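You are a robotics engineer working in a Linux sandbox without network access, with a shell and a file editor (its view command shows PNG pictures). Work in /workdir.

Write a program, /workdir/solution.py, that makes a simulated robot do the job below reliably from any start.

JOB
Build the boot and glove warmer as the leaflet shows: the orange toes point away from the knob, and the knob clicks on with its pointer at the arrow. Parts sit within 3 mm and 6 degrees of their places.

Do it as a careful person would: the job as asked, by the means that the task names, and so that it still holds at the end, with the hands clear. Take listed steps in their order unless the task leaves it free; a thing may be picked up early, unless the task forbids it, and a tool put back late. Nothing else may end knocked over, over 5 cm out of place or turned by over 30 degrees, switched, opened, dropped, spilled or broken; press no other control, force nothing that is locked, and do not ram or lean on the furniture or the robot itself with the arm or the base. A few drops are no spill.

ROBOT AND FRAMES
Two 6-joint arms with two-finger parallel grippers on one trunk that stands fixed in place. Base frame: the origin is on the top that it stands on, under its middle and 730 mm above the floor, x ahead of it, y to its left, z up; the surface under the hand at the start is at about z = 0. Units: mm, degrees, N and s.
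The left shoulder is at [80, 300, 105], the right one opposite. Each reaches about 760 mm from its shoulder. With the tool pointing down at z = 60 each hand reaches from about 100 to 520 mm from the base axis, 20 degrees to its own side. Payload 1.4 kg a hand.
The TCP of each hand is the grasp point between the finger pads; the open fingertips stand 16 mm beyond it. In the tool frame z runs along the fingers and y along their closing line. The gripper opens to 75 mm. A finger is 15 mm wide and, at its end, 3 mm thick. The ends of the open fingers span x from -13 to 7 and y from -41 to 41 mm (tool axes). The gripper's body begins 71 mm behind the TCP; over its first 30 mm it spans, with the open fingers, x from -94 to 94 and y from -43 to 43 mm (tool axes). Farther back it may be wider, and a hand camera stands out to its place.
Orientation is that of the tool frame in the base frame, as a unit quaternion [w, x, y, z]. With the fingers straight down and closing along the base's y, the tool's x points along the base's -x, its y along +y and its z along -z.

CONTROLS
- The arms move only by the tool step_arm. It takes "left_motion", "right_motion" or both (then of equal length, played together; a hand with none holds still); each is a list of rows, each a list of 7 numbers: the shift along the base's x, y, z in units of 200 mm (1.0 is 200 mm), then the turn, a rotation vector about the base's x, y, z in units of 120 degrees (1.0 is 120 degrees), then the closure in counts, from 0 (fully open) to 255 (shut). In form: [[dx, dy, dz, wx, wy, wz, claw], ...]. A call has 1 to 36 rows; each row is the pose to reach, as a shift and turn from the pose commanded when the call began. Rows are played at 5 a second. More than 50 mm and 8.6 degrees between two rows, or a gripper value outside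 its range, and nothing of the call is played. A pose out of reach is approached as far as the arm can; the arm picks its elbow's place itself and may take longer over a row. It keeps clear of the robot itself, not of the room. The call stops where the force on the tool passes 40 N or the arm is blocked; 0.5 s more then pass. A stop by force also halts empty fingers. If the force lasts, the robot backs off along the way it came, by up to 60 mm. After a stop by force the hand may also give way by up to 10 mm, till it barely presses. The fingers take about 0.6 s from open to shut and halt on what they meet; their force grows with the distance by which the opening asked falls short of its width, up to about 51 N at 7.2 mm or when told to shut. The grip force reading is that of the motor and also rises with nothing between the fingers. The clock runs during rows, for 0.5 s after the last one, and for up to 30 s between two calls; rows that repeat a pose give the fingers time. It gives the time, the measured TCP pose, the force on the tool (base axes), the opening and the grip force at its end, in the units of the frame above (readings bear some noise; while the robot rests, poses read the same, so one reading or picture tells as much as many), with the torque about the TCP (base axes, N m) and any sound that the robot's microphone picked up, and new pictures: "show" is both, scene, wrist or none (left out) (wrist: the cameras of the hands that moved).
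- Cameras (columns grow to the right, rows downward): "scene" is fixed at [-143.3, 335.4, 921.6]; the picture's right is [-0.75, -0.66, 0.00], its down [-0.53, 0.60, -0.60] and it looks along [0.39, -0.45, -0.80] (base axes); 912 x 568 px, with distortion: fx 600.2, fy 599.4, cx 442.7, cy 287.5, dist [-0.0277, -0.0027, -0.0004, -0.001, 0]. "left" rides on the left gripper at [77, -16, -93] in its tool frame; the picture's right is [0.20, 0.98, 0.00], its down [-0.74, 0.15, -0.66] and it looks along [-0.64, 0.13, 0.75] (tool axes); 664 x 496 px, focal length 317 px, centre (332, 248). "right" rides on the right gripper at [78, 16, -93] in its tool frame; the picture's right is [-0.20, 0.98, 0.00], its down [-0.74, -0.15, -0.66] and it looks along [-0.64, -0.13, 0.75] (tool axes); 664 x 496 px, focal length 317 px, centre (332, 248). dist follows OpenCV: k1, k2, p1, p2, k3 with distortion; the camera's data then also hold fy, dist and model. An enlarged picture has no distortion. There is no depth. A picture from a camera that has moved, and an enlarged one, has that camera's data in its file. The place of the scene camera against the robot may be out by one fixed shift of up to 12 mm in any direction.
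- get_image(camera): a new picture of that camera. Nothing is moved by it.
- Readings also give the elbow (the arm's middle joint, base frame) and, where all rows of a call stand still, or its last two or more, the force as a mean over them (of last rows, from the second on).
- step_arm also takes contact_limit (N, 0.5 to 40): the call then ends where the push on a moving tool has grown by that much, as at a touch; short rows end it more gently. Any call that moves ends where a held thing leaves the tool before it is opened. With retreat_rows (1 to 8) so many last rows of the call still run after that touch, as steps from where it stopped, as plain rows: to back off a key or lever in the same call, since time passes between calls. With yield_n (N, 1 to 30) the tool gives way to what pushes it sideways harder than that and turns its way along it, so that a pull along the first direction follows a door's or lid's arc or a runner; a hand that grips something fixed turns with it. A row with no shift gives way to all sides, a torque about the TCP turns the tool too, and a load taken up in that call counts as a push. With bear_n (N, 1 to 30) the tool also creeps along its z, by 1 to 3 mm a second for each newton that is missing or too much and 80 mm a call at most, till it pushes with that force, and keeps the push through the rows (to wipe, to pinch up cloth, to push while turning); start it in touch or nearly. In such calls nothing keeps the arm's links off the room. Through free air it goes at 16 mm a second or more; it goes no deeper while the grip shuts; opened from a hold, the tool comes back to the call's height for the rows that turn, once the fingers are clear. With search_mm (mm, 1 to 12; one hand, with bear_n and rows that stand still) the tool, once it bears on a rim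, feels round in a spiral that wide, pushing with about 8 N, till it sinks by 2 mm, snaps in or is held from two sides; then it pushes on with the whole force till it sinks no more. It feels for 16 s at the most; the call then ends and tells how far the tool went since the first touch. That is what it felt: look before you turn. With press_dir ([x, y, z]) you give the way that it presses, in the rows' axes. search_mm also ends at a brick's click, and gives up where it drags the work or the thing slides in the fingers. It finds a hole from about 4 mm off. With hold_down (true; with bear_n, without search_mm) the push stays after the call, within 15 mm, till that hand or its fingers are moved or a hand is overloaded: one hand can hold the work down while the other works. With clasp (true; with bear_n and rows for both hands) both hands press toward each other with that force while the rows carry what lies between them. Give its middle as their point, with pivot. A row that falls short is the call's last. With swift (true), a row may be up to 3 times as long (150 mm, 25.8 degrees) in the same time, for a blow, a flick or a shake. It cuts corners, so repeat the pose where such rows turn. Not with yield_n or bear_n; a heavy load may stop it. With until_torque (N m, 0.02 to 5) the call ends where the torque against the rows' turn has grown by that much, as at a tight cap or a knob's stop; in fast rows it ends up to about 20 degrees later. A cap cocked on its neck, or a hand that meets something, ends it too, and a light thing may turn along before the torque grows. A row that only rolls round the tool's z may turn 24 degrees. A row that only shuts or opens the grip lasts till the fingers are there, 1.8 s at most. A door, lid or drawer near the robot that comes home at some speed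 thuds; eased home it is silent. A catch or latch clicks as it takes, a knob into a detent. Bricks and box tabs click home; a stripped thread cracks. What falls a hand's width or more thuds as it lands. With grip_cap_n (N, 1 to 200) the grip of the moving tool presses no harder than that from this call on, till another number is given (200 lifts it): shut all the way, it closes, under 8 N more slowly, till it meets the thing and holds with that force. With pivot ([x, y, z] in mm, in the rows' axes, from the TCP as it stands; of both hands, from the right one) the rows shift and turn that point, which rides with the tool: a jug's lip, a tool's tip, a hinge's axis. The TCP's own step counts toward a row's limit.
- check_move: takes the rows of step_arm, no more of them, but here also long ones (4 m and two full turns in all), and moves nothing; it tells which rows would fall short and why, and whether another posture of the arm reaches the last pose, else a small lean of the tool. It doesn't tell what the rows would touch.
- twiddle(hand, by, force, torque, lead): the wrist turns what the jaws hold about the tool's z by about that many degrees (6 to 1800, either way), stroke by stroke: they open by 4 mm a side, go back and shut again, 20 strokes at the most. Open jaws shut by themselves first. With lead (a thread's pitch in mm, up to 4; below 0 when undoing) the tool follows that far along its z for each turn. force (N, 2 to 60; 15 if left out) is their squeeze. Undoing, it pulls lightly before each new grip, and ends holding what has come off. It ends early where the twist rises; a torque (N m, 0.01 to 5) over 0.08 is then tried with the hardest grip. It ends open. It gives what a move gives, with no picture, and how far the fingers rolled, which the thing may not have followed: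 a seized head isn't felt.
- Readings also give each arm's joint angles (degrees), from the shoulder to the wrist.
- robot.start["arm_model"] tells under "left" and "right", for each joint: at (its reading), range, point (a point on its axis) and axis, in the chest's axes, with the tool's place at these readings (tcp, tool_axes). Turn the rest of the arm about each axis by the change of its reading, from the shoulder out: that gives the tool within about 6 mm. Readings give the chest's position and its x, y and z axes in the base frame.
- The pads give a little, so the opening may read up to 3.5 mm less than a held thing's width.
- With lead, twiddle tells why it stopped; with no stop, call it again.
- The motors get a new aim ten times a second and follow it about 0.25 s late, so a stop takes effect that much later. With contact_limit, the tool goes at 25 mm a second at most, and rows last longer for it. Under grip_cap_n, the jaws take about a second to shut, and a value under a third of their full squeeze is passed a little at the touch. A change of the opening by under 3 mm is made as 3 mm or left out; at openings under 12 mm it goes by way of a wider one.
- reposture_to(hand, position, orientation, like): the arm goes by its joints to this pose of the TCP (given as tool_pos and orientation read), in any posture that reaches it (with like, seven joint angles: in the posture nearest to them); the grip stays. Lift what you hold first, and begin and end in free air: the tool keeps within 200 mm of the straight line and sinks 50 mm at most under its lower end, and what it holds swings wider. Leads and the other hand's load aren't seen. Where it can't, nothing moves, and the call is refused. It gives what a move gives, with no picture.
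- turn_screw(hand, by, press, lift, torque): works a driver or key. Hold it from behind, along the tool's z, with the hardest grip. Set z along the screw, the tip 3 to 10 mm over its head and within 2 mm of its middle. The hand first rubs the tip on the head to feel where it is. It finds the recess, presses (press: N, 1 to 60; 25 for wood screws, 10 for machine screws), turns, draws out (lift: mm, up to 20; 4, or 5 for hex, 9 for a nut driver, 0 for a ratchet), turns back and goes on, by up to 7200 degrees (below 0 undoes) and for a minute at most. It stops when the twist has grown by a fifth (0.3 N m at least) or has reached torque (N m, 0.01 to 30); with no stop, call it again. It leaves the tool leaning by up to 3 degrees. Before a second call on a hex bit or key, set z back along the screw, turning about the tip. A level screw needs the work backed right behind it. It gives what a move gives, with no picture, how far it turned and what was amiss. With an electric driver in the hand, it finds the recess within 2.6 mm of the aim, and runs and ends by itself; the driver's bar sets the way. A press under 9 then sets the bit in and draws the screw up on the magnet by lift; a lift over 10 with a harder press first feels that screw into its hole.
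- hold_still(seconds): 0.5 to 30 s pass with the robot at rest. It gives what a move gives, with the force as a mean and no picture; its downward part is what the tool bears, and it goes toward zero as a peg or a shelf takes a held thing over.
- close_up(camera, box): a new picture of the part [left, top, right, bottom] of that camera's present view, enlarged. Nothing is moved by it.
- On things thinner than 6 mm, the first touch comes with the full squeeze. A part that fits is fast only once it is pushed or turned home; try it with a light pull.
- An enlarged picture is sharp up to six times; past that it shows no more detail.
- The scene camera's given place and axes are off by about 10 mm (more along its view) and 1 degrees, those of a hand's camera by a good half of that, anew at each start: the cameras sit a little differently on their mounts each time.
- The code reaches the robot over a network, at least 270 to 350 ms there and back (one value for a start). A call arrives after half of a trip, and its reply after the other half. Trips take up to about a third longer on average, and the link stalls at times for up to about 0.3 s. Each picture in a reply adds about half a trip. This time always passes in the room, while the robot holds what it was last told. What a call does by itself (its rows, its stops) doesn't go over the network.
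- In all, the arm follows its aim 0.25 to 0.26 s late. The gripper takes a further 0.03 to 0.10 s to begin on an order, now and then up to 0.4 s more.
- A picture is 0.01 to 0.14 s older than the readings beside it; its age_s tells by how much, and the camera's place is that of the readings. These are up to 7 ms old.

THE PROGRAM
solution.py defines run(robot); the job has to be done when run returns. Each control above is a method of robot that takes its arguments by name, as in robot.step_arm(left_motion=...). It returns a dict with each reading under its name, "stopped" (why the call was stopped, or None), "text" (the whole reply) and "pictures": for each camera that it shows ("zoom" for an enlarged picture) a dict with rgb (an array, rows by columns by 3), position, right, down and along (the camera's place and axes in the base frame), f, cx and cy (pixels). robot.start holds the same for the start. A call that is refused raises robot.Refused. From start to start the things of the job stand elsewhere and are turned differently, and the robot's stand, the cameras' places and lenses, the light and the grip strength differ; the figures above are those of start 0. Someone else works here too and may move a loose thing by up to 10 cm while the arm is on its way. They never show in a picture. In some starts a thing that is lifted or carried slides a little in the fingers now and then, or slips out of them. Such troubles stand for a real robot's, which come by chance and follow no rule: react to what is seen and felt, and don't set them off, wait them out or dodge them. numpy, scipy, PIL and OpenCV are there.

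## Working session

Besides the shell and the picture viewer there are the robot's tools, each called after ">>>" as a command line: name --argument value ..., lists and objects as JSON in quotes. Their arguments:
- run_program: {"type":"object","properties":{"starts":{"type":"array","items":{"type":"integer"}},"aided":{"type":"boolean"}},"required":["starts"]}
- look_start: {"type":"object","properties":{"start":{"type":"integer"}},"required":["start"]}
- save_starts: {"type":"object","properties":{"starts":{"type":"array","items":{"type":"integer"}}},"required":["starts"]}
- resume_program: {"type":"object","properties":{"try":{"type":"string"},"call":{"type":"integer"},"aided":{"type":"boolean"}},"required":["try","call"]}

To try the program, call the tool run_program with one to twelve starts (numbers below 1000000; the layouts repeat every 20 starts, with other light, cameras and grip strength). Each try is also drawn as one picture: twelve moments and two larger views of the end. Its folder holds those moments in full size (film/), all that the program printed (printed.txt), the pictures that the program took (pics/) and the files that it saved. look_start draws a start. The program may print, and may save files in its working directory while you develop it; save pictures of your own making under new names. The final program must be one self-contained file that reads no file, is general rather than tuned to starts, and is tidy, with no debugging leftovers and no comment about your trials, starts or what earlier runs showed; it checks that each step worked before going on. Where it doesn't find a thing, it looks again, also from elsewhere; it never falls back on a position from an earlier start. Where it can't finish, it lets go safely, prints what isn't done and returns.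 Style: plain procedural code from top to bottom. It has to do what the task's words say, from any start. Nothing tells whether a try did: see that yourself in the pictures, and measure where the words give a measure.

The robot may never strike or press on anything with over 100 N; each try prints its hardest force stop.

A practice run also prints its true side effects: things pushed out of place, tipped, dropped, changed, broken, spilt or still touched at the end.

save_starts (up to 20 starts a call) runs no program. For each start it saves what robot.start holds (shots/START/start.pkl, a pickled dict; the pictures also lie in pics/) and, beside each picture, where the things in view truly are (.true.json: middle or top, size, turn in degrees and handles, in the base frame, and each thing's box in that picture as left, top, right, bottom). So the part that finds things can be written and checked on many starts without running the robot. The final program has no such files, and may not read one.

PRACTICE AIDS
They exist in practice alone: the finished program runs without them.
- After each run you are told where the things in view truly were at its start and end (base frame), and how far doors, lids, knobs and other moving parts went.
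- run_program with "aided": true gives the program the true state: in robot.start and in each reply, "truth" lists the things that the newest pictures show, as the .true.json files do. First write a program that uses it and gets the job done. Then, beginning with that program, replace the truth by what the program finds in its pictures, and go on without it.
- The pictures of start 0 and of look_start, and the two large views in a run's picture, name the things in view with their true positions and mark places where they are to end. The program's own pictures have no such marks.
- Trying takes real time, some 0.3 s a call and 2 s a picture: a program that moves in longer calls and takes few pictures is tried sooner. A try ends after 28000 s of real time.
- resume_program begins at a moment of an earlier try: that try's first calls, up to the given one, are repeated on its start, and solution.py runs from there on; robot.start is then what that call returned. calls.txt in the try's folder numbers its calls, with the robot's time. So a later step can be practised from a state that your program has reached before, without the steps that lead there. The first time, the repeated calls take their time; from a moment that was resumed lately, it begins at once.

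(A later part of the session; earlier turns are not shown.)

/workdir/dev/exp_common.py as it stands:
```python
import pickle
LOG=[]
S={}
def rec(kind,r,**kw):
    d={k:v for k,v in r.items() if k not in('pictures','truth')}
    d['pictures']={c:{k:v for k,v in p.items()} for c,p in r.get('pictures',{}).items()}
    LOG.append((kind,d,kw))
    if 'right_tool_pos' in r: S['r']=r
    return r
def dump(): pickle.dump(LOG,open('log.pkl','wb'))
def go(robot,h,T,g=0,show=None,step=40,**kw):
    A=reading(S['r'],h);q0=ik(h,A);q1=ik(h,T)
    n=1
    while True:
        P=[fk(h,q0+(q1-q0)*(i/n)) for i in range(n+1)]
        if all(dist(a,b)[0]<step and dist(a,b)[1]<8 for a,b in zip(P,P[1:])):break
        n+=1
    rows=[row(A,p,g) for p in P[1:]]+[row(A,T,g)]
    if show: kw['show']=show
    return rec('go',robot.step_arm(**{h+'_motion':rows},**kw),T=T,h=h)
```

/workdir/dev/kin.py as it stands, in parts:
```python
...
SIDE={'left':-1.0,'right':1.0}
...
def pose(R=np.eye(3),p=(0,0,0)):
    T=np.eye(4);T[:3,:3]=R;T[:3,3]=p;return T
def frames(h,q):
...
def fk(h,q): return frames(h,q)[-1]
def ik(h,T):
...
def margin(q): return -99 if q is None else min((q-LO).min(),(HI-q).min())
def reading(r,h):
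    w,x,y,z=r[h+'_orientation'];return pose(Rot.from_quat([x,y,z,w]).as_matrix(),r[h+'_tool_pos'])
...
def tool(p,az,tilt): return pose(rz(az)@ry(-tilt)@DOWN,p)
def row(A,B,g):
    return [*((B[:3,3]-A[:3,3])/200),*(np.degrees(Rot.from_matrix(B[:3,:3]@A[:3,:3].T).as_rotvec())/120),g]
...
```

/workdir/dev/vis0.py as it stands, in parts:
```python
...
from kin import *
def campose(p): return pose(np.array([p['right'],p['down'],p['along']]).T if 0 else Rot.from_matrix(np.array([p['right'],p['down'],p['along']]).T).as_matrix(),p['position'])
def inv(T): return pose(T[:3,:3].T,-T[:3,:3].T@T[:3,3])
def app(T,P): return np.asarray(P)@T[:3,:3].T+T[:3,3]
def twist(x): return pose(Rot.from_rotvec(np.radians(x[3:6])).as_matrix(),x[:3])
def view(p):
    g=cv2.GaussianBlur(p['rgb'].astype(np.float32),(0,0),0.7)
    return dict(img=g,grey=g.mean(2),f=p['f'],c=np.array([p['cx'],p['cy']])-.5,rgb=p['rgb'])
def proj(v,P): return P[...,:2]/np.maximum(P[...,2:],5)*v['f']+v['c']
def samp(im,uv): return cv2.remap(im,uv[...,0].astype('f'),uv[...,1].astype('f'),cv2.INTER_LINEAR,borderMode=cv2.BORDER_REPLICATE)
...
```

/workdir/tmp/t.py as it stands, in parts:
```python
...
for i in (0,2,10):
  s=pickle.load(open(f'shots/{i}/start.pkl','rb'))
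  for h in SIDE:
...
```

View /workdir/tmp/a.png

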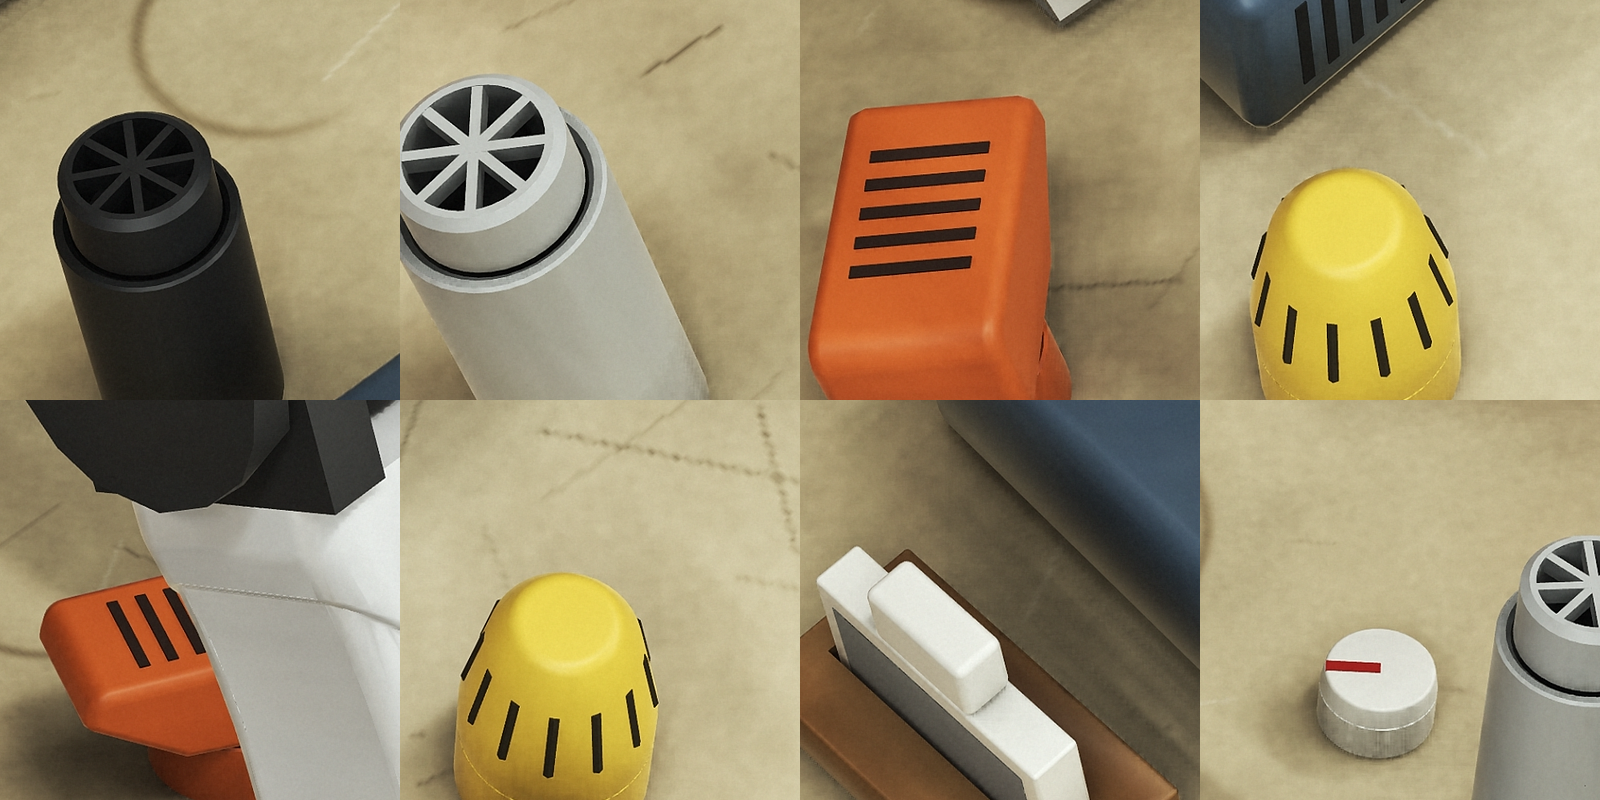

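View /workdir/tmp/b.png

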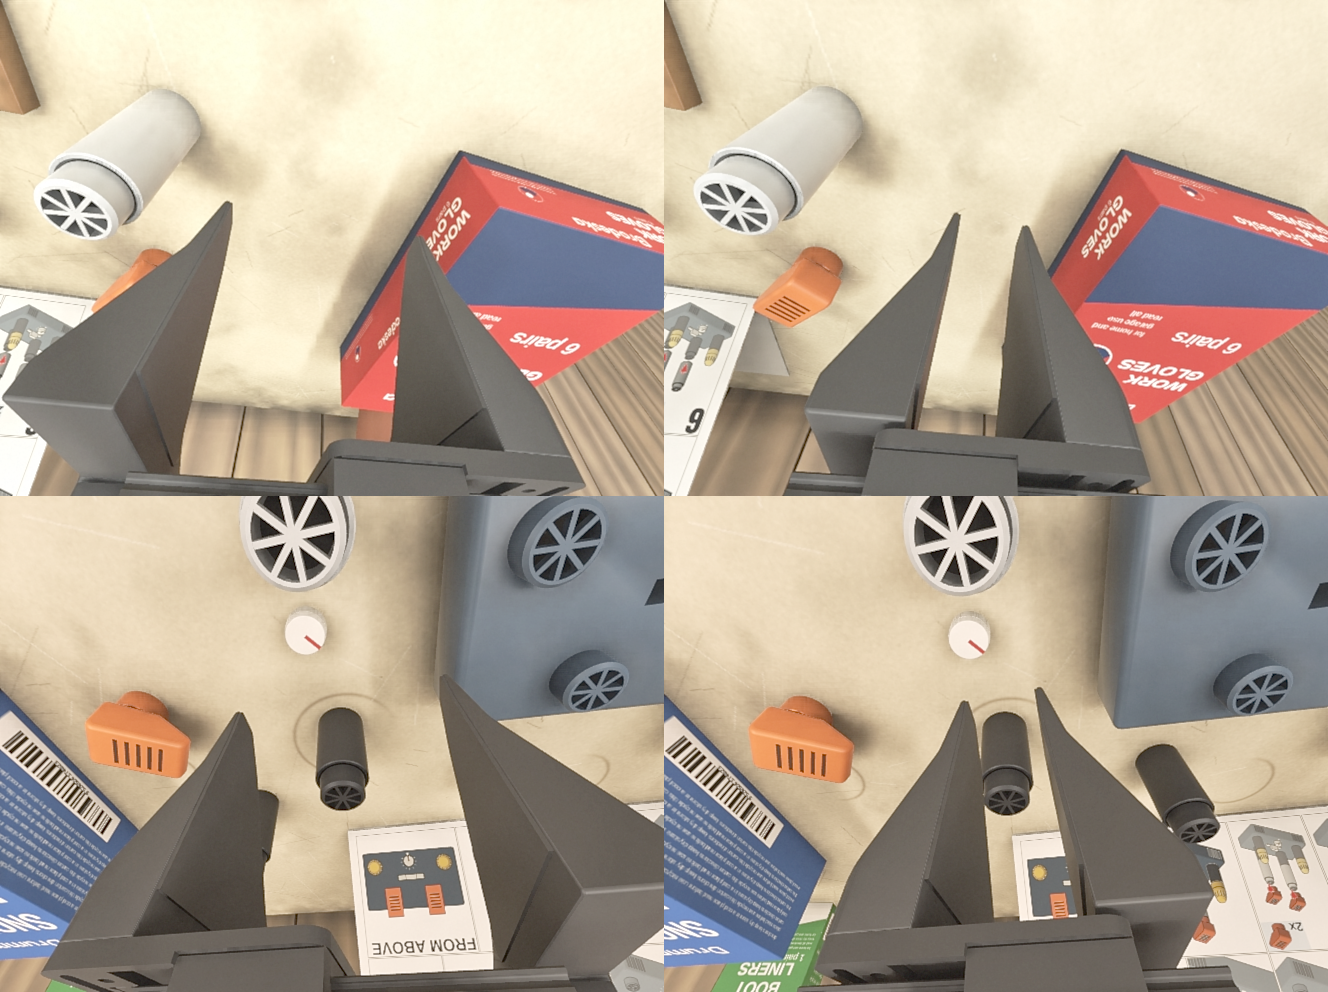

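```bash
cd /workdir; cat > tmp/f1.py <<'E'
import sys;sys.path.insert(0,'dev')
from vis0 import *
import pickle
np.set_printoptions(precision=1,suppress=True,linewidth=170)
def mount(h):
    s=SIDE[h]
    R=Rot.from_matrix(np.array([[-.2035*s,.979,0],[-.7385,-.1535*s,-.6565],[-.643,-.1335*s,.754]]).T).as_matrix()
    return pose(R,(76.9,16.6,-92.7) if s>0 else (77.4,-15.6,-94.3))
L=pickle.load(open('runs/004_start1/log.pkl','rb'))
D=[(d['right_grip_width'],d['pictures']['right']) for k,d,kw in L if k=='fing' and kw['h']=='right']
M=mount('right')@twist(np.array([-1.69,2.5,10.89,-0.12,-0.78,-0.15]));c=M[:3,3]
phi=np.radians(np.arange(30,95,.1));t=np.arange(-1.2,1.3,.002)
ims=[]
for w,p in D:
    v=view(p);PH,TT=np.meshgrid(phi,t,indexing='ij')
    dd=np.stack([-np.sin(PH),TT,np.cos(PH)],-1)@M[:3,:3]
    ims.append(samp(v['img'],proj(v,dd*100)))
o=np.vstack([(255*(i/255.)**.5).astype('u1')[...,::-1] for i in (ims[0],ims[2])]);cv2.imwrite('tmp/a.png',o)
for ph in (30.5,31,31.5,32,33,35,38,41,44,47,50,54,58,62):
    k=int((ph-30)*10);E=[]
    for im in ims[:3]:
        g=im[k].mean(1)<70;e=np.nonzero(g[1:]!=g[:-1])[0];E.append(np.round(t[e]+.001,3).tolist())
    print(ph,*E)
print(c)
E
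python3 tmp/f1.py
```

```text
30.5 [-1.197, -1.159, -0.705, -0.631, 0.169, 0.287, 0.551, 0.635, 1.107] [-1.169, -0.713, -0.637, 0.171, 0.287, 0.561, 0.635, 1.089] [-1.177, -0.729, -0.647, 0.171, 0.199, 0.203, 0.289, 1.063]
31 [-1.191, -1.153, -0.697, -0.617, 0.169, 0.285, 0.541, 0.659, 1.149] [-1.165, -0.707, -0.623, 0.175, 0.285, 0.533, 0.537, 0.547, 0.659, 1.133] [-1.173, -0.717, -0.641, 0.173, 0.197, 0.203, 0.287, 0.557, 0.563, 1.105]
31.5 [-1.185, -1.149, -0.689, -0.609, 0.173, 0.285, 0.505, 0.507, 0.515, 0.683, 1.191] [-1.195, -1.159, -0.699, -0.613, 0.177, 0.281, 0.525, 0.667, 1.175] [-1.167, -0.709, -0.631, 0.175, 0.193, 0.203, 0.287, 0.551, 0.647, 0.651, 0.653, 1.147]
32 [-1.179, -1.143, -0.681, -0.593, -0.447, -0.433, 0.173, 0.283, 0.509, 0.685, 1.233] [-1.189, -1.153, -0.689, -0.603, -0.343, -0.327, 0.103, 0.127, 0.177, 0.281, 0.505, 0.687, 1.217] [-1.199, -1.163, -0.701, -0.621, -0.237, -0.219, -0.001, 0.019, 0.173, 0.195, 0.203, 0.285, 0.321, 0.329, 0.341, 0.357, 0.517, 0.671, 1.189]
33 [-1.167, -1.131, -0.915, -0.907, -0.663, -0.577, -0.467, -0.419, 0.181, 0.193, 0.199, 0.279, 0.475, 0.693] [-1.177, -1.141, -0.673, -0.585, -0.359, -0.317, 0.101, 0.137, 0.185, 0.191, 0.201, 0.283, 0.441, 0.445, 0.457, 0.693] [-1.187, -1.151, -0.685, -0.597, -0.251, -0.213, -0.001, 0.027, 0.187, 0.191, 0.203, 0.283, 0.311, 0.369, 0.371, 0.379, 0.487, 0.695, 1.273]
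35 [-1.143, -1.107, -0.921, -0.907, -0.877, -0.863, -0.831, -0.819, -0.631, -0.581, -0.505, -0.411, -0.165, -0.067, 0.197, 0.291, 0.297, 0.301, 0.445, 0.595, 0.695, 0.713] [-1.151, -1.117, -0.925, -0.911, -0.879, -0.865, -0.833, -0.827, -0.639, -0.579, -0.389, -0.309, -0.161, -0.073, 0.099, 0.157, 0.205, 0.331, 0.389, 0.599, 0.689, 0.707] [-1.163, -1.127, -0.925, -0.911, -0.879, -0.867, -0.651, -0.577, -0.275, -0.209, -0.137, -0.099, -0.001, 0.041, 0.205, 0.621, 0.677, 0.707]
38 [-1.179, -1.155, -1.101, -1.069, -0.885, -0.871, -0.841, -0.827, -0.799, -0.783, -0.757, -0.743, -0.559, -0.409, -0.187, -0.043, 0.199, 0.379, 0.381, 0.383, 0.399, 0.555, 0.563, 0.611, 0.641, 0.693, 0.705, 0.707] [-1.177, -1.151, -1.111, -1.077, -0.887, -0.875, -0.845, -0.831, -0.801, -0.787, -0.757, -0.745, -0.435, -0.307, -0.189, -0.045, 0.099, 0.183, 0.215, 0.555, 0.561, 0.609, 0.641, 0.691] [-1.195, -1.161, -1.155, -1.123, -1.089, -0.933, -0.919, -0.889, -0.875, -0.845, -0.831, -0.801, -0.787, -0.757, -0.745, -0.311, -0.205, -0.187, -0.045, -0.001, 0.059, 0.215, 0.563, 0.567, 0.605, 0.615, 0.629, 0.635, 0.651, 0.661, 0.695, 0.707, 0.717]
41 [-1.193, -1.189, -1.163, -1.155, -1.123, -1.117, -1.095, -1.091, -1.087, -1.081, -1.059, -1.025, -0.615, -0.411, -0.197, -0.045, 0.201, 0.349, 0.443, 0.447, 0.455, 0.559, 0.567, 0.593, 0.599, 0.635, 0.641, 0.675, 0.681, 0.751, 0.755, 0.767] [-1.191, -1.187, -1.161, -1.151, -1.121, -1.113, -1.069, -1.033, -0.483, -0.309, -0.199, -0.047, 0.101, 0.215, 0.385, 0.393, 0.403, 0.553, 0.559, 0.591, 0.597, 0.763, 0.767, 0.773] [-1.175, -1.173, -1.145, -1.137, -1.081, -1.045, -0.771, -0.755, -0.353, -0.209, -0.197, -0.047, -0.001, 0.085, 0.233, 0.549, 0.561, 0.599, 0.603, 0.637, 0.645, 0.721, 0.725, 0.733, 0.735, 0.747]
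44 [-1.175, -1.149, -1.139, -1.115, -1.109, -1.063, -1.047, -1.013, -0.981, -0.683, -0.413, -0.209, -0.047, 0.203, 0.403, 0.977, 1.015] [-1.185, -1.155, -1.137, -1.115, -1.107, -1.059, -1.057, -1.023, -0.989, -0.545, -0.311, -0.209, -0.049, 0.101, 0.263, 0.971, 1.009] [-1.171, -1.167, -1.143, -1.123, -1.103, -1.095, -1.077, -1.075, -1.035, -1.001, -0.407, -0.049, -0.001, 0.123, 0.939, 0.955]
47 [-1.195, -1.177, -1.117, -1.007, -0.997, -0.963, -0.933, -0.753, -0.401, -0.217, -0.049, 0.205, 0.457, 1.279] [-1.189, -1.129, -1.103, -1.087, -1.065, -1.063, -0.973, -0.943, -0.607, -0.313, -0.219, -0.051, 0.103, 0.387, 1.273] [-1.143, -1.105, -1.075, -1.055, -1.049, -0.985, -0.953, -0.461, -0.051, 0.003, 0.161, 0.257, 0.385, 1.241, 1.257]
50 [-1.185, -1.163, -1.135, -1.117, -1.057, -0.995, -0.983, -0.937, -0.883, -0.819, -0.347, -0.209, -0.067, 0.207, 0.509] [-1.197, -1.175, -1.147, -1.125, -1.067, -0.993, -0.981, -0.937, -0.891, -0.667, -0.315, -0.211, -0.069, 0.105, 0.405] [-1.191, -1.165, -1.143, -1.083, -1.043, -1.031, -0.985, -0.973, -0.935, -0.905, -0.513, -0.069, 0.005, 0.201, 0.265, 0.403]
54 [-1.191, -1.165, -1.135, -1.111, -1.089, -1.077, -1.045, -1.021, -0.367, 0.211, 0.577] [-1.177, -1.147, -1.123, -1.095, -1.081, -1.053, -1.033, -0.821, -0.743, -0.317, 0.109, 0.431] [-1.199, -1.163, -1.143, -1.121, -1.099, -1.073, -1.053, -0.999, -0.979, -0.833, -0.579, -0.215, 0.009, 0.249, 0.287, 0.429]
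58 [-1.197, -1.163, -1.127, -1.109, -1.079, -1.055, -1.027, -1.005, -0.385, 0.213, 0.641] [-1.183, -1.147, -1.133, -1.091, -1.069, -1.041, -1.019, -0.999, -0.979, -0.959, -0.939, -0.317, 0.113, 0.469] [-1.171, -1.145, -1.111, -1.095, -1.059, -1.041, -1.019, -1.001, -0.975, -0.957, -0.765, -0.643, -0.217, 0.013, 0.403, 0.411, 0.435, 0.789, 0.795]
62 [-1.185, -1.157, -1.119, -1.095, -1.069, -1.039, -0.413, -0.099, -0.087, -0.049, 0.013, 0.047, 0.109, 0.143, 0.159, 0.211, 0.877] [-1.195, -1.187, -1.177, -1.135, -1.111, -1.083, -1.057, -1.025, -1.003, -0.977, -0.953, -0.929, -0.907, -0.893, -0.873, -0.315, -0.099, -0.087, -0.053, 0.013, 0.045, 0.527] [-1.165, -1.135, -1.107, -1.083, -1.045, -1.025, -0.995, -0.977, -0.951, -0.935, -0.913, -0.893, -0.873, -0.857, -0.801, -0.687, -0.215, -0.099, 0.391, 0.603, 0.621]
[ 68.4  13.1 -86.1]
```

View /workdir/tmp/a.png

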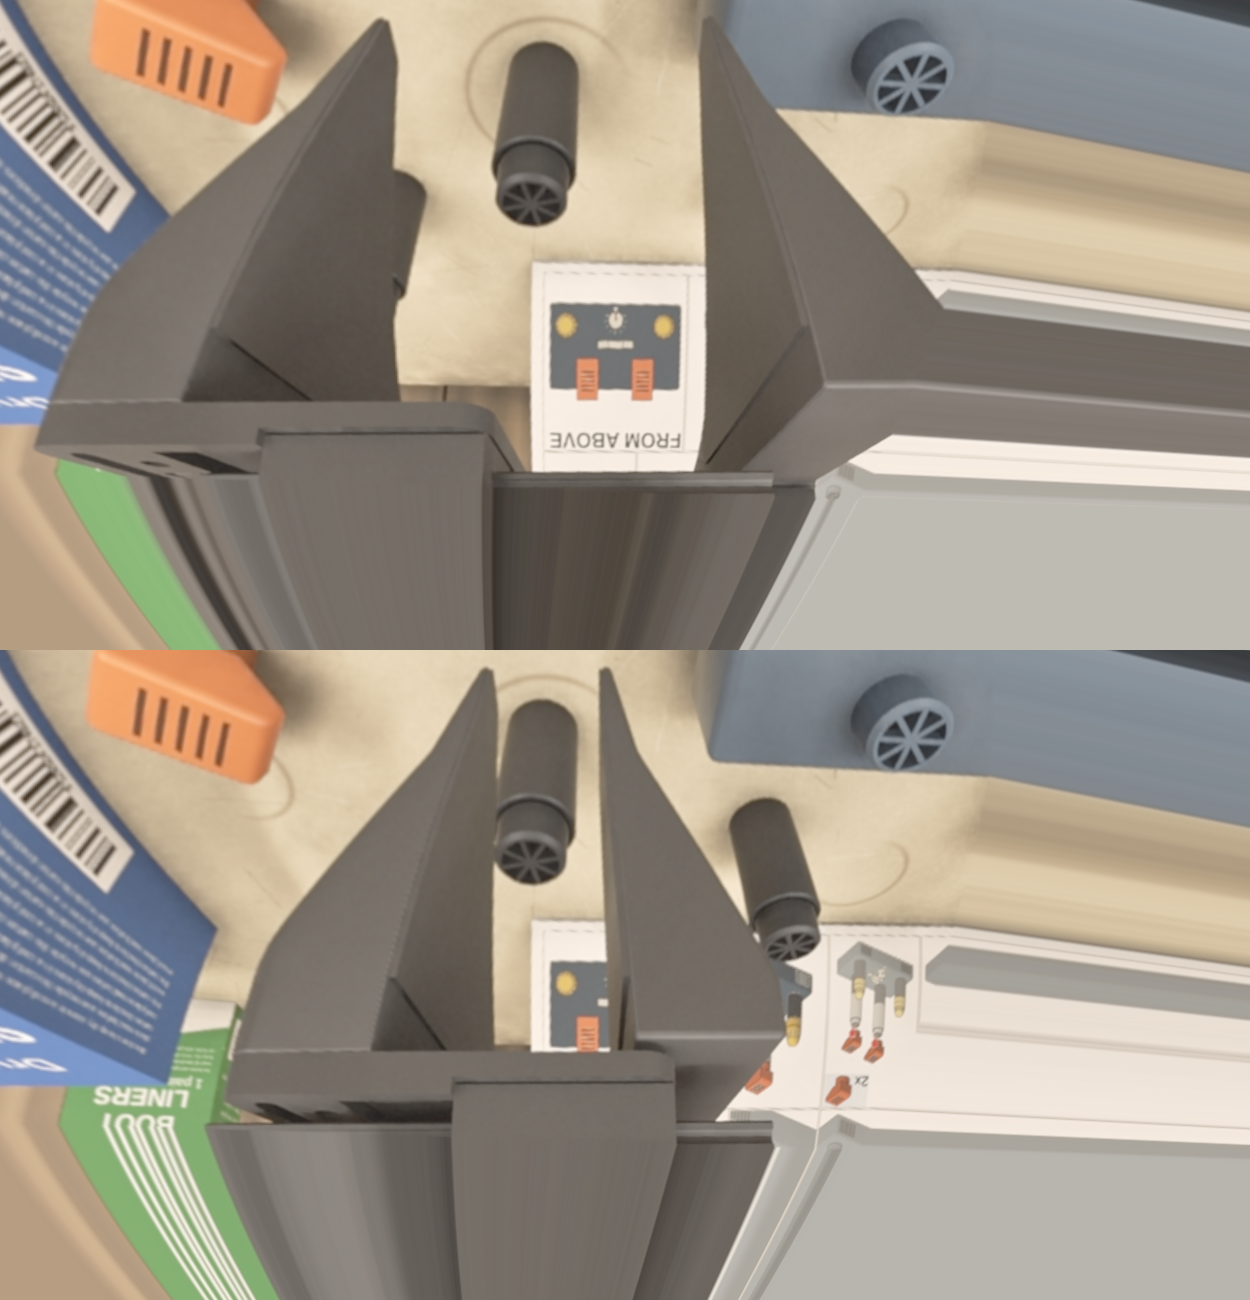

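```bash
cd /workdir
cat > dev/e3.py <<'E'
def run(robot):
    rec('start',robot.start)
    rng=np.random.default_rng(1)
    go(robot,'left',fk('left',np.array([30,-20,100,70,90,0.])))
    h='right';r=go(robot,h,fk(h,np.array([0,0,95,70,90,0.])))
    A=reading(r,h);q0=ik(h,A);out=[]
    while len(out)<700:
        yaw=rng.uniform(-130,130) if len(out)%2 else rng.uniform(60,125);rr=rng.uniform(90,330)
        T=tool((60+rr*np.cos(np.radians(yaw)),-300+rr*np.sin(np.radians(yaw)),rng.choice([20,50,80,120,200,280])),yaw+rng.choice([rng.uniform(-110,110),rng.uniform(-30,30)]),rng.uniform(-10,60))
        q=ik(h,T)
        if margin(q)<2: continue
        qm=q0.copy();qm[0]=q[0]
        Q=[q0+(qm-q0)*t for t in np.linspace(0,1,7)[1:]]+[qm+(q-qm)*t**.7 for t in np.linspace(0,1,25)[1:]]
        try: c=robot.check_move(right_motion=[row(A,fk(h,x),0) for x in Q])
        except Exception as e: print(e);continue
        out.append((Q,c['text']))
    pickle.dump(out,open('chk.pkl','wb'))
    for o in out[:4]: print(o[1][:300])
E
cat dev/kin.py dev/exp_common.py dev/e3.py > solution.py
```

```text
(no output)
```

>>> run_program --starts '[1]'

```text
start 1: the program ran to its end; ended at 214 s after 702 calls; force stops 0; side effects: none; picture: runs/005_start1/film.png
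truly, at the start (base frame, mm): short tube middle [390.0, 13.0, 44.0], turned 14.0 degrees; short tube middle [419.0, -163.0, 44.0], turned -103.0 degrees; short tube middle [459.0, -415.0, 44.0], turned 51.0 degrees; short tube middle [361.0, -311.0, 44.0], turned 15.0 degrees; long tube middle [282.0, 190.0, 59.0], turned -126.0 degrees; boot nozzle middle [451.0, 161.0, 28.0], turned -128.0 degrees; glove nozzle middle [130.0, 47.0, 32.0], turned 7.0 degrees; long tube middle [195.0, -308.0, 59.0], turned 138.0 degrees; boot nozzle middle [328.0, -470.0, 28.0], turned -29.0 degrees; glove nozzle middle [81.0, -77.0, 32.0], turned -53.0 degrees; air filter middle [254.0, 78.0, 36.0], turned 3.0 degrees; timer knob middle [266.0, -325.0, 9.0], turned 132.0 degrees; work glove box middle [400.0, 495.0, 40.0], turned -92.0 degrees; warmer base middle [255.0, -100.0, 39.0], turned -90.0 degrees; filter rest middle [254.0, 78.0, 9.0], turned 3.0 degrees; leaflet middle [617.0, -109.0, 133.0], turned -89.0 degrees
truly, at the end (base frame, mm): short tube middle [390.0, 13.0, 44.0], turned 14.0 degrees; short tube middle [419.0, -163.0, 44.0], turned -103.0 degrees; short tube middle [459.0, -415.0, 44.0], turned 51.0 degrees; short tube middle [361.0, -311.0, 44.0], turned 15.0 degrees; long tube middle [282.0, 190.0, 59.0], turned -126.0 degrees; boot nozzle middle [451.0, 161.0, 28.0], turned -128.0 degrees; glove nozzle middle [130.0, 47.0, 32.0], turned 7.0 degrees; long tube middle [195.0, -308.0, 59.0], turned 138.0 degrees; boot nozzle middle [328.0, -470.0, 28.0], turned -29.0 degrees; glove nozzle middle [81.0, -77.0, 32.0], turned -53.0 degrees; air filter middle [254.0, 78.0, 36.0], turned 3.0 degrees; timer knob middle [266.0, -325.0, 9.0], turned 132.0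 degrees; filter rest middle [254.0, 78.0, 9.0], turned 3.0 degrees; warmer base middle [255.0, -100.0, 39.0], turned -90.0 degrees; leaflet middle [617.0, -109.0, 133.0], turned -89.0 degrees; work glove box middle [400.0, 495.0, 40.0], turned -92.0 degrees
right hand would fall short: row 10, 11, 12, 13, 14, 15, 16, 17, 18, 19, 20, 21, 22, 23, 24, 25, 26, 27, 28, 29, 30 (row 10: the arm would meet the robot's body; short by 6.0 mm and 4.0 degrees; no clear posture reaches the last pose from here)
every row is in reach
right hand would fall short: row 29, 30 (row 29: the arm would meet the robot's body; short by 4.0 mm and 0.0 degrees; no clear posture reaches the last pose from here; it does with the tool turned by [-7.0, 13.0, 3.0] degrees about the base axes)
right hand would fall short: row 5, 6, 7, 8, 9, 10, 11, 12, 13, 14, 15, 16, 17, 18, 19, 20, 21, 22, 23, 24, 25, 26, 27, 28, 29, 30 (row 5: the arm would meet the robot's body; short by 94.0 mm and 19.0 degrees; another posture of the arm reaches the last pose)
```

```bash
cd /workdir; cat > tmp/s1.py <<'E'
import sys;sys.path.insert(0,'dev')
from vis0 import *
import pickle,re
from scipy.optimize import least_squares
np.set_printoptions(precision=1,suppress=True,linewidth=170)
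def ray(i,uv):
    p=pickle.load(open(f'shots/{i}/start.pkl','rb'))['pictures']['scene']
    u=cv2.undistortPoints(np.float32([[uv]]),np.array([[p['f'],0,p['cx']],[0,p['fy'],p['cy']],[0,0,1]]),np.array(p['dist']))[0,0]
    d=campose(p)[:3,:3]@[*u,1];return p['position'],d/np.linalg.norm(d)
def tri(o):
    A=0;b=0
    for i,uv in o:
        c,d=ray(i,uv);M=np.eye(3)-np.outer(d,d);A=A+M;b=b+M@c
    return np.linalg.solve(A,b)
print('knee',tri([(0,(765,325)),(4,(300,237)),(2,(312,207)),(16,(648,262))]),'foot',tri([(0,(525,432)),(4,(423,380)),(2,(402,361)),(16,(535,382))]),'head',tri([(0,(775,190)),(4,(325,135)),(2,(330,140)),(16,(632,202))]),'top',tri([(0,(860,175)),(4,(278,115)),(2,(300,125)),(16,(665,185))]))
D=pickle.load(open('runs/005_start1/chk.pkl','rb'))
X=[];Y=[]
from collections import Counter
print(Counter(re.sub(r'[-\d.]+','',t.split('(row')[1].split(';')[0]) if '(row' in t else t for Q,t in D))
for Q,t in D:
    bad=[int(x) for x in re.findall(r'\d+',t.split('(')[0])]
    if bad and 'body' not in t: continue
    n=bad[0] if bad else 31
    if n<=7: continue
    for k in range(max(7,n-3),min(n,30)+1):
        X.append(Q[k-1]);Y.append(k==n)
    if bad and n<28 and n+2 in bad: X.append(Q[n+1]);Y.append(True)
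X=np.array(X);Y=np.array(Y);print(len(Y),Y.sum())
F=np.array([frames('right',q) for q in X])
def line(a,b,n): return np.linspace(a,b,n)
hand={'cam':(6,[(77,16,-93)]),'stick':(6,line((55,12,-100),(-10,0,-110),3)),'tip':(6,[(0,40,10),(0,-40,10)]),'fing':(6,[(-3,47,-40),(-3,-47,-40),(-40,45,-35),(-40,-45,-35)]),'rail':(6,[(x,y,-78) for x in(0,-40,-80) for y in(-45,0,45)]),'motor':(6,line((-44,0,-110),(-44,0,-166),3)),'j6':(4,[(50,0,0)]),'j5':(3,[(0,0,0)]),'elb':(2,[(0,0,0)]),'up':(1,line((0,0,60),(0,0,220),4))}
def sd(P,a,b):
    a=np.broadcast_to(a,(len(P),3))[:,None];b=np.broadcast_to(b,(len(P),3))[:,None];d=b-a
    t=np.clip(((P-a)*d).sum(-1)/(d*d).sum(-1),0,1);return np.linalg.norm(P-a-t[...,None]*d,axis=-1).min(1)
body={'post':((60,-300,0),(60,-300,70)),'sh':(F[:,1,:3,3]-F[:,1,:3,1]*15,F[:,1,:3,3]+F[:,1,:3,1]*15),'upper':(F[:,1,:3,3],F[:,2,:3,3]),'foot':((0,0,0),(0,0,50)),'pole':((0,0,70),(-120,0,460))}
names=[];M=[]
for k,(f,P) in hand.items():
    W=np.einsum('nij,pj->npi',F[:,f,:3,:3],np.array(P,float))+F[:,f,None,:3,3]
    for b,(a,c) in body.items():
        if k in('elb','up') and b in('post','sh','upper'):continue
        names.append(k+'-'+b);M.append(sd(W,a,c))
M=np.array(M).T
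thr=np.percentile(M[~Y],.15,axis=0)
ex=(M[Y]<thr+4)
for n,t,e,o in zip(names,thr,ex.sum(0),(ex&(ex.sum(1,keepdims=True)==1)).sum(0)):
    if e>2: print(n,round(t),e,o)
un=~ex.any(1);print('unexplained',un.sum())
for q,m in list(zip(X[Y][un],M[Y][un]))[:14]:
    k=np.argsort(m-thr)[:2];print(q,fk('right',q)[:3,3],[(names[i],round(m[i])) for i in k])
E
python3 tmp/s1.py
```

```text
knee [-163.2   -7.9  560.2] foot [ -6.3 -12.3 125.3] head [-118.    -8.1  672.5] top [-158.9   -5.2  713.1]
Counter({" : the arm would meet the robot's body": 348, 'every row is in reach': 348, ' : joint  at its end ( is at the shoulder)': 3, ' : the arm would meet the other arm': 1})
1634 225
cam-post 80 32 3
cam-sh 43 35 0
cam-upper 52 77 32
stick-post 89 15 0
stick-sh 53 15 0
stick-upper 60 34 0
tip-post 83 10 0
tip-sh 59 4 0
tip-upper 62 5 0
tip-foot 45 12 5
tip-pole 30 17 4
fing-post 93 17 1
fing-sh 57 12 1
fing-upper 60 11 0
fing-foot 59 6 1
fing-pole 34 33 2
rail-post 99 15 0
rail-sh 64 16 0
rail-upper 68 16 0
rail-foot 80 4 0
rail-pole 47 40 6
motor-post 156 9 0
motor-sh 122 15 0
motor-upper 124 17 0
motor-foot 137 3 0
motor-pole 99 29 0
j6-post 214 4 0
j6-sh 178 6 0
j6-upper 178 6 0
j5-pole 139 23 0
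elb-foot 236 6 0
elb-pole 128 5 0
up-foot 234 6 0
up-pole 159 5 0
unexplained 59
[ 23.4 -49.2 138.4  55.   89.3  -0.8] [ 214.6 -231.4  120.2] [('cam-upper', 58), ('cam-sh', 56)]
[ 69.8 -15.3 141.3  46.   87.1 -19.6] [ 127.  -136.8   20. ] [('cam-post', 94), ('cam-upper', 70)]
[-80.6 -36.3 137.5  54.3  87.7  -4.4] [  92.1 -472.7   92.1] [('cam-upper', 61), ('cam-sh', 61)]
[ 41.5 -34.7 143.9  46.2  95.2   9.9] [ 200.7 -185.4   61.4] [('cam-upper', 65), ('cam-post', 93)]
[ 36.1 -56.9 133.7  64.2  71.3 -16.1] [ 147.8 -184.4  154.2] [('cam-upper', 58), ('stick-upper', 82)]
[-37.1 -33.6 139.5  49.4  84.4 -10.9] [ 214.  -406.2   79. ] [('cam-upper', 62), ('cam-post', 98)]
[-95.2 -26.6 146.1  36.6  87.3  -5.8] [  45.  -501.3   34.8] [('cam-post', 95), ('cam-upper', 75)]
[-95.2 -28.3 149.5  34.4  87.2  -6.1] [  45.8 -494.6   24.9] [('cam-post', 86), ('stick-post', 105)]
[ 83.9 -24.5 145.   42.9  92.5   8.3] [  79.9 -122.2   29.7] [('cam-post', 91), ('cam-upper', 69)]
[ 71.1 -42.2 158.4  17.2  84.2  -5.4] [123.6 -74.9  50. ] [('j5-upper', 146), ('j6-sh', 202)]
[ 86.3 -43.  145.   46.4 100.6  12.9] [  92.6 -121.    79.3] [('cam-upper', 63), ('cam-post', 92)]
[-16.5 -19.3 139.5  49.7  87.5 -14.5] [ 226.9 -353.3   38.6] [('cam-upper', 64), ('cam-post', 94)]
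[  0.4 -12.7 135.   60.1  90.    0.4] [ 207.  -298.5   44. ] [('cam-upper', 63), ('cam-sh', 65)]
[ 81.7  -7.2 128.9  27.   80.7 -13.7] [88.9 13.7 61.7] [('tip-foot', 50), ('fing-foot', 67)]
```

```bash
cd /workdir; sed -i '/^print(.knee/d; /^hand=/,$d' tmp/s1.py; cat >> tmp/s1.py <<'E'
def sd(P,a,b):
    a=np.broadcast_to(a,(len(P),3))[:,None];b=np.broadcast_to(b,(len(P),3))[:,None];d=b-a
    t=np.clip(((P-a)*d).sum(-1)/(d*d).sum(-1),0,1);return np.linalg.norm(P-a-t[...,None]*d,axis=-1)
H=[(77,16,-93,14),(50,12,-100,8),(20,6,-108,8)]+[(x,y*s,z,r) for s in(1,-1) for x,y,z,r in[(1,39,11,5),(0,41,-3,7),(-12,41,-2,6),(-2,45,-20,9),(-26,43,-20,8),(-3,47,-42,11),(-25,46,-42,11),(-48,45,-42,10)]]+[(x,y,-78,16) for x in(-2,-40,-78) for y in(-42,0,42)]+[(-44,0,z,32) for z in(-110,-140,-166)]
H=np.array(H,float);W=np.einsum('nij,pj->npi',F[:,6,:3,:3],H[:,:3])+F[:,6,None,:3,3]
def cl(x):
    o=[sd(W,(60,-300,0),(60,-300,x[0]))-x[1],sd(W,F[:,1,:3,3]+F[:,1,:3,0]*x[2],F[:,2,:3,3]+F[:,1,:3,0]*x[3])-x[4],sd(W,(x[10],0,0),(x[10],0,x[5]))-x[6],sd(W,(x[7],0,100),(x[8],0,560))-x[9]]
    return (np.array(o)-H[:,3]).min(2)
def res(x):
    c=cl(x).min(0);return np.r_[np.where(Y,np.maximum(c+1,0),np.minimum(c-1,0)),(x-x0)*.05]
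x0=np.array([50,70,0,0,45,50,45,0,-160,25,0.])
r=least_squares(res,x0,loss='soft_l1');print(r.x);c=cl(r.x)
for j in range(4):
    k=c.argmin(0)==j;print(j,(k&Y).sum(),np.percentile(c[j][k&Y],[50,90,100]),np.percentile(c[j][k&~Y],[0,1,5]))
k=Y&(c.min(0)>8);print(X[k],c[:,k].T)
E
python3 tmp/s1.py
```

```text
Counter({" : the arm would meet the robot's body": 348, 'every row is in reach': 348, ' : joint  at its end ( is at the shoulder)': 3, ' : the arm would meet the other arm': 1})
1634 225
[ 15.6 101.5  14.5 -53.3  36.5  31.2 115.8 -11.4 -91.   17.8 -72.5]
0 32 [-2.3  6.4 30.5] [-24.2  -6.9   1.9]
1 123 [-5.8  1.6 18.3] [-6.8 -1.6  1.8]
2 41 [-2.5  1.7  8. ] [-4.4 -2.8  0.5]
3 29 [-3.6  2.8  4.7] [-4.5 -2.5  0.4]
[[  61.8  -30.1  145.2   60.1   60.3  -71.9]
 [  76.6  -20.4  129.3   77.9   70.2 -105.2]
 [  67.5  -54.   147.4   34.6   88.4   -1.2]
 [  82.6  -24.5  138.6   68.1  102.4   99.3]
 [  68.5  -54.4  146.7   35.7   77.3   -8.5]
 [  68.5  -58.   150.1   33.4   76.4   -9.1]] [[ 10.   14.2  91.7 119.1]
 [ 30.5  39.7  61.1  79.1]
 [ 26.5  18.3  90.7 118. ]
 [ 14.3  28.4  22.4  70. ]
 [ 27.   15.5  66.8  93.3]
 [ 17.9  14.8  62.6  91.7]]
```

```bash
cd /workdir
cat > tmp/sv.py <<'E'
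import sys;sys.path.insert(0,'dev')
from vis0 import *
np.set_printoptions(precision=0,suppress=True,linewidth=170)
h='right'
M=pose(Rot.from_matrix(np.array([[-.2035,.979,0],[-.7385,-.1535,-.6565],[-.643,-.1335,.754]]).T).as_matrix(),(76.9,16.6,-92.7))
H=np.array([(77,16,-93,14),(50,12,-100,8),(20,6,-108,8)]+[(x,y*s,z,r) for s in(1,-1) for x,y,z,r in[(1,39,11,5),(0,41,-3,7),(-2,45,-20,9),(-26,43,-20,8),(-3,47,-42,11),(-48,45,-42,10)]]+[(x,y,-78,16) for x in(-2,-40,-78) for y in(-42,0,42)]+[(-44,0,z,32) for z in(-110,-140,-166)],float)
def sd(P,a,b):
    a=np.array(a,float);d=np.array(b)-a;t=np.clip((P-a)@d/(d@d),0,1);return np.linalg.norm(P-a-t[...,None]*d,axis=-1)
mask=np.ones((496,664),np.uint8)
cv2.fillPoly(mask,[np.array([(235,200),(255,230),(275,410),(460,410),(425,170),(445,165),(664,350),(664,496),(20,496),(60,380),(170,280)])],0)
X,Y=np.meshgrid(np.arange(-50,511,20),np.arange(-820,821,20));G=np.c_[X.ravel(),Y.ravel(),0*X.ravel()+20.]
r=np.hypot(G[:,0]-60,abs(G[:,1])-300);k=(r>100)&(r<540)&(np.hypot(G[:,0],G[:,1])>80);G=G[k]
mir=np.array([np.argmin(abs(G-g*(1,-1,1)).sum(1)) for g in G])
rng=np.random.default_rng(0);C=[];V=[]
while len(C)<5000:
    q=rng.uniform((-90,-50,30,20,40,-110),(70,40,130,82,140,110)).round();F=frames(h,q);T=F[-1];W=app(T,H[:,:3])
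    if (W[:,2]-H[:,3]).min()<190 or W[:,0].max()>430 or W[:,1].max()>-70: continue
    if (sd(W,F[1][:3,3],F[2][:3,3])-H[:,3]).min()<62 or (sd(np.r_[W,[F[2][:3,3]]],(-5,0,90),(-120,0,560))-np.r_[H[:,3],50]).min()<60: continue
    c=T@M;P=app(inv(c),G);ok=np.ones(len(G),bool)
    for dz in(-20,60):
        Q=app(inv(c),G+(0,0,dz));u=(Q[:,:2]/np.maximum(Q[:,2:],1)*317+(332,248)).astype(int)
        ok&=(u[:,0]>25)&(u[:,0]<640)&(u[:,1]>25)&(u[:,1]<470);ok[ok]=mask[u[ok,1],u[ok,0]]>0
    d=G-c[:3,3];n=np.linalg.norm(d,axis=1)
    S=c[:3,3]+d[:,None]*np.linspace(0,1,12)[:,None]
    ok&=(sd(S,F[1][:3,3],F[2][:3,3]).min(1)>45)&(sd(S,(60,-300,0),(60,-300,100)).min(1)>50)&(sd(S,(0,0,0),(-120,0,560)).min(1)>40)
    v=ok*np.clip((700-P[:,2])/350,0,1)*np.clip((-d[:,2]/n-.35)/.35,0,1)
    C.append(q);V.append(v)
V=np.array(V,'f');V=np.stack([V,V[:,mir]],1)
def sc(miss): return (miss**1.5).mean(-1)
for N in(4,5):
    sel=list(range(N));f=(1-.85*V).prod(1)
    for it in range(6):
        for i in range(N):
            rest=f[[s for j,s in enumerate(sel) if j!=i]].prod(0);sel[i]=int(sc(f*rest).argmin())
    m=f[sel].prod(0);print(N,float(sc(m)),(m>.6).mean(),(m>.3).mean())
    for s in sorted(sel,key=lambda s:C[s][0]): print(C[s].tolist(),fk(h,C[s])[:3,3],(fk(h,C[s])@M)[:3,3])
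    print(G[(m>.6)&(G[:,1]<0),:2].astype(int).tolist()[:40])
E
time python3 tmp/sv.py
```

```text
4 0.22929462790489197 0.1693509028794534 0.2562225475841874
[-84.0, -7.0, 87.0, 80.0, 72.0, 105.0] [ 183. -593.  267.] [ 220. -585.  382.]
[-71.0, -1.0, 92.0, 77.0, 57.0, 106.0] [ 281. -555.  241.] [ 292. -564.  362.]
[-69.0, -25.0, 120.0, 78.0, 135.0, -107.0] [  -9. -530.  224.] [  -3. -519.  344.]
[2.0, -30.0, 108.0, 63.0, 42.0, 105.0] [ 275. -140.  331.] [ 232. -164.  442.]
[[50, -820], [70, -820], [90, -800], [110, -800], [130, -780], [150, -720], [310, -680], [310, -660], [330, -660], [450, -660], [310, -640], [450, -640], [470, -640], [450, -620], [470, -620], [490, -620], [450, -600], [470, -600], [490, -600], [450, -580], [470, -580], [490, -580], [510, -580], [450, -560], [470, -560], [490, -560], [510, -560], [450, -540], [470, -540], [490, -540], [510, -540], [470, -520], [490, -520], [510, -520], [470, -500], [490, -500], [510, -500], [470, -480], [490, -480], [510, -480]]
5 0.1710767149925232 0.10883357735480723 0.21425085407515862
[-84.0, -7.0, 87.0, 80.0, 72.0, 105.0] [ 183. -593.  267.] [ 220. -585.  382.]
[-71.0, -1.0, 92.0, 77.0, 57.0, 106.0] [ 281. -555.  241.] [ 292. -564.  362.]
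[-69.0, -25.0, 120.0, 78.0, 135.0, -107.0] [  -9. -530.  224.] [  -3. -519.  344.]
[-59.0, -29.0, 128.0, 32.0, 41.0, 106.0] [ 328. -449.  267.] [ 276. -409.  369.]
[2.0, -30.0, 108.0, 63.0, 42.0, 105.0] [ 275. -140.  331.] [ 232. -164.  442.]
[[50, -820], [70, -820], [90, -800], [110, -800], [130, -780], [150, -720], [-50, -460], [110, -460], [130, -460], [150, -460], [-50, -440], [-30, -440], [90, -440], [110, -440], [130, -440], [-50, -420], [-30, -420], [-10, -420], [10, -420], [90, -420], [110, -420], [130, -420], [470, -420], [-50, -400], [-30, -400], [-10, -400], [10, -400], [30, -400], [50, -400], [70, -400], [90, -400], [110, -400], [-50, -380], [-30, -380], [-10, -380], [-50, -360], [-30, -360], [230, -360], [-50, -340], [210, -340]]
real	0m23.537s
user	0m20.992s
sys	0m2.663s
```

```bash
cd /workdir; sed -i '/^rng=np/,$d' tmp/sv.py; cat >> tmp/sv.py <<'E'
def vis(q):
    if margin(q)<6: return None
    F=frames(h,q);T=F[-1];W=app(T,H[:,:3])
    if (W[:,2]-H[:,3]).min()<190 or W[:,0].max()>430 or W[:,1].max()>-40: return None
    if (sd(W,F[1][:3,3],F[2][:3,3])-H[:,3]).min()<62 or (sd(np.r_[W,[F[2][:3,3]]],(-5,0,90),(-120,0,560))-np.r_[H[:,3],50]).min()<60: return None
    c=T@M;P=app(inv(c),G);ok=np.ones(len(G),bool)
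    for dz in(-20,60):
        Q=app(inv(c),G+(0,0,dz));u=(Q[:,:2]/np.maximum(Q[:,2:],1)*317+(332,248)).astype(int)
        ok&=(u[:,0]>25)&(u[:,0]<640)&(u[:,1]>25)&(u[:,1]<470);ok[ok]=mask[u[ok,1],u[ok,0]]>0
    d=G-c[:3,3];n=np.linalg.norm(d,axis=1)
    S=c[:3,3]+d[ok][:,None]*np.linspace(0,1,12)[:,None]
    ok[ok]=(sd(S,F[1][:3,3],F[2][:3,3]).min(1)>45)&(sd(S,(60,-300,0),(60,-300,100)).min(1)>50)&(sd(S,(0,0,0),(-120,0,560)).min(1)>40)
    v=ok*np.clip((750-P[:,2])/350,0,1)*np.clip((-d[:,2]/n-.35)/.35,0,1)
    return (1-.85*v)*(1-.85*v[mir])
wt=np.where((G[:,0]>-30)&(G[:,0]<490)&(np.hypot(G[:,0]-60,abs(G[:,1])-300)<500),1,.3)
def sc(m): return (wt*m**2).mean()
rng=np.random.default_rng(0)
for init in ([[y,-20,100,70,45,105] for y in(-100,-70,-45,-20,0)]+[[20,-20,100,70,135,-105]],[[y,-20,100,70,45,105] for y in(-100,-65,-30,0)]+[[y,-20,100,70,135,-105] for y in (50,10)]):
  Q=np.array(init,float);Vs=[vis(q) for q in Q];Vs=[np.ones(len(G)) if v is None else v for v in Vs];best=sc(np.prod(Vs,0))
  for it in range(9000):
    i=it%len(Q);q=(Q[i]+rng.normal(size=6)*rng.choice([3,8,15])).round();v=vis(q)
    if v is None: continue
    s=sc(np.prod(Vs[:i]+[v]+Vs[i+1:],0))
    if s<best: best=s;Q[i]=q;Vs[i]=v
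  m=np.prod(Vs,0);print(float(best),(m>.6).mean(),(m>.3).mean())
  for q in Q: print(q.astype(int).tolist(),fk(h,q)[:3,3],(fk(h,q)@M)[:3,3])
  print(G[(m>.6)&(G[:,1]<0)&(wt==1),:2].astype(int).tolist()[:30])
E
time python3 tmp/sv.py
```

```text
0.007941418748543807 0.0019521717911176184 0.008784773060029283
[-130, -29, 101, 81, 57, 112] [  22. -540.  306.] [  33. -533.  427.]
[-89, -40, 113, 82, 67, 105] [ 167. -464.  250.] [ 195. -449.  368.]
[-64, -8, 97, 55, 51, 99] [ 332. -541.  292.] [ 310. -500.  405.]
[19, -21, 116, 66, 33, 101] [219. -73. 271.] [ 225. -111.  386.]
[14, -25, 119, 40, 25, 106] [254. -78. 322.] [ 221. -143.  420.]
[-14, -43, 111, 82, 107, -88] [ 187. -425.  254.] [ 106. -452.  340.]
[]
0.01483452396438131 0.007808687164470474 0.06637384089799903
[-114, -28, 99, 80, 70, 64] [  66. -518.  276.] [ 132. -469.  366.]
[-69, -32, 95, 82, 85, 109] [ 190. -484.  308.] [ 237. -441.  412.]
[-38, -38, 99, 77, 53, 98] [ 275. -297.  354.] [ 231. -258.  460.]
[33, -27, 105, 82, 35, 92] [118. -70. 325.] [ 118. -108.  440.]
[48, -38, 98, 82, 104, -112] [ 247. -211.  320.] [ 249. -288.  414.]
[21, -5, 105, 77, 150, -103] [ 367. -360.  265.] [ 347. -323.  379.]
[[130, -420], [90, -400], [110, -400]]
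real	0m10.208s
user	0m10.103s
sys	0m0.304s
```

```bash
cd /workdir
cat > dev/e4.py <<'E'
SURVEY=[[-14,-43,111,82,107,-88],[14,-25,119,40,25,106],[19,-21,116,66,33,101],[-64,-8,97,55,51,99],[-89,-40,113,82,67,105],[-130,-29,101,81,57,112]]
def run(robot):
    rec('start',robot.start)
    T={}
    def tr(r):
        for t in r.get('truth',[]): T[(t['name'],tuple(t['centre']))]=t
    tr(robot.start)
    for h in SIDE:
        s=SIDE[h];A=reading(S['r'],h)
        az=np.degrees(np.arctan2(A[1,3]+300*s,A[0,3]-60))
        go(robot,h,tool((*A[:2,3],200),az,22))
        for q in SURVEY:
            r=go(robot,h,fk(h,np.array(q,float)),show='wrist');tr(r)
            if r['stopped']: print(r['stopped'])
    rec('scene',robot.get_image(camera='scene'),truth=list(T.values()))
    dump()
E
cat dev/kin.py dev/exp_common.py dev/e4.py > solution.py
```

```text
(no output)
```

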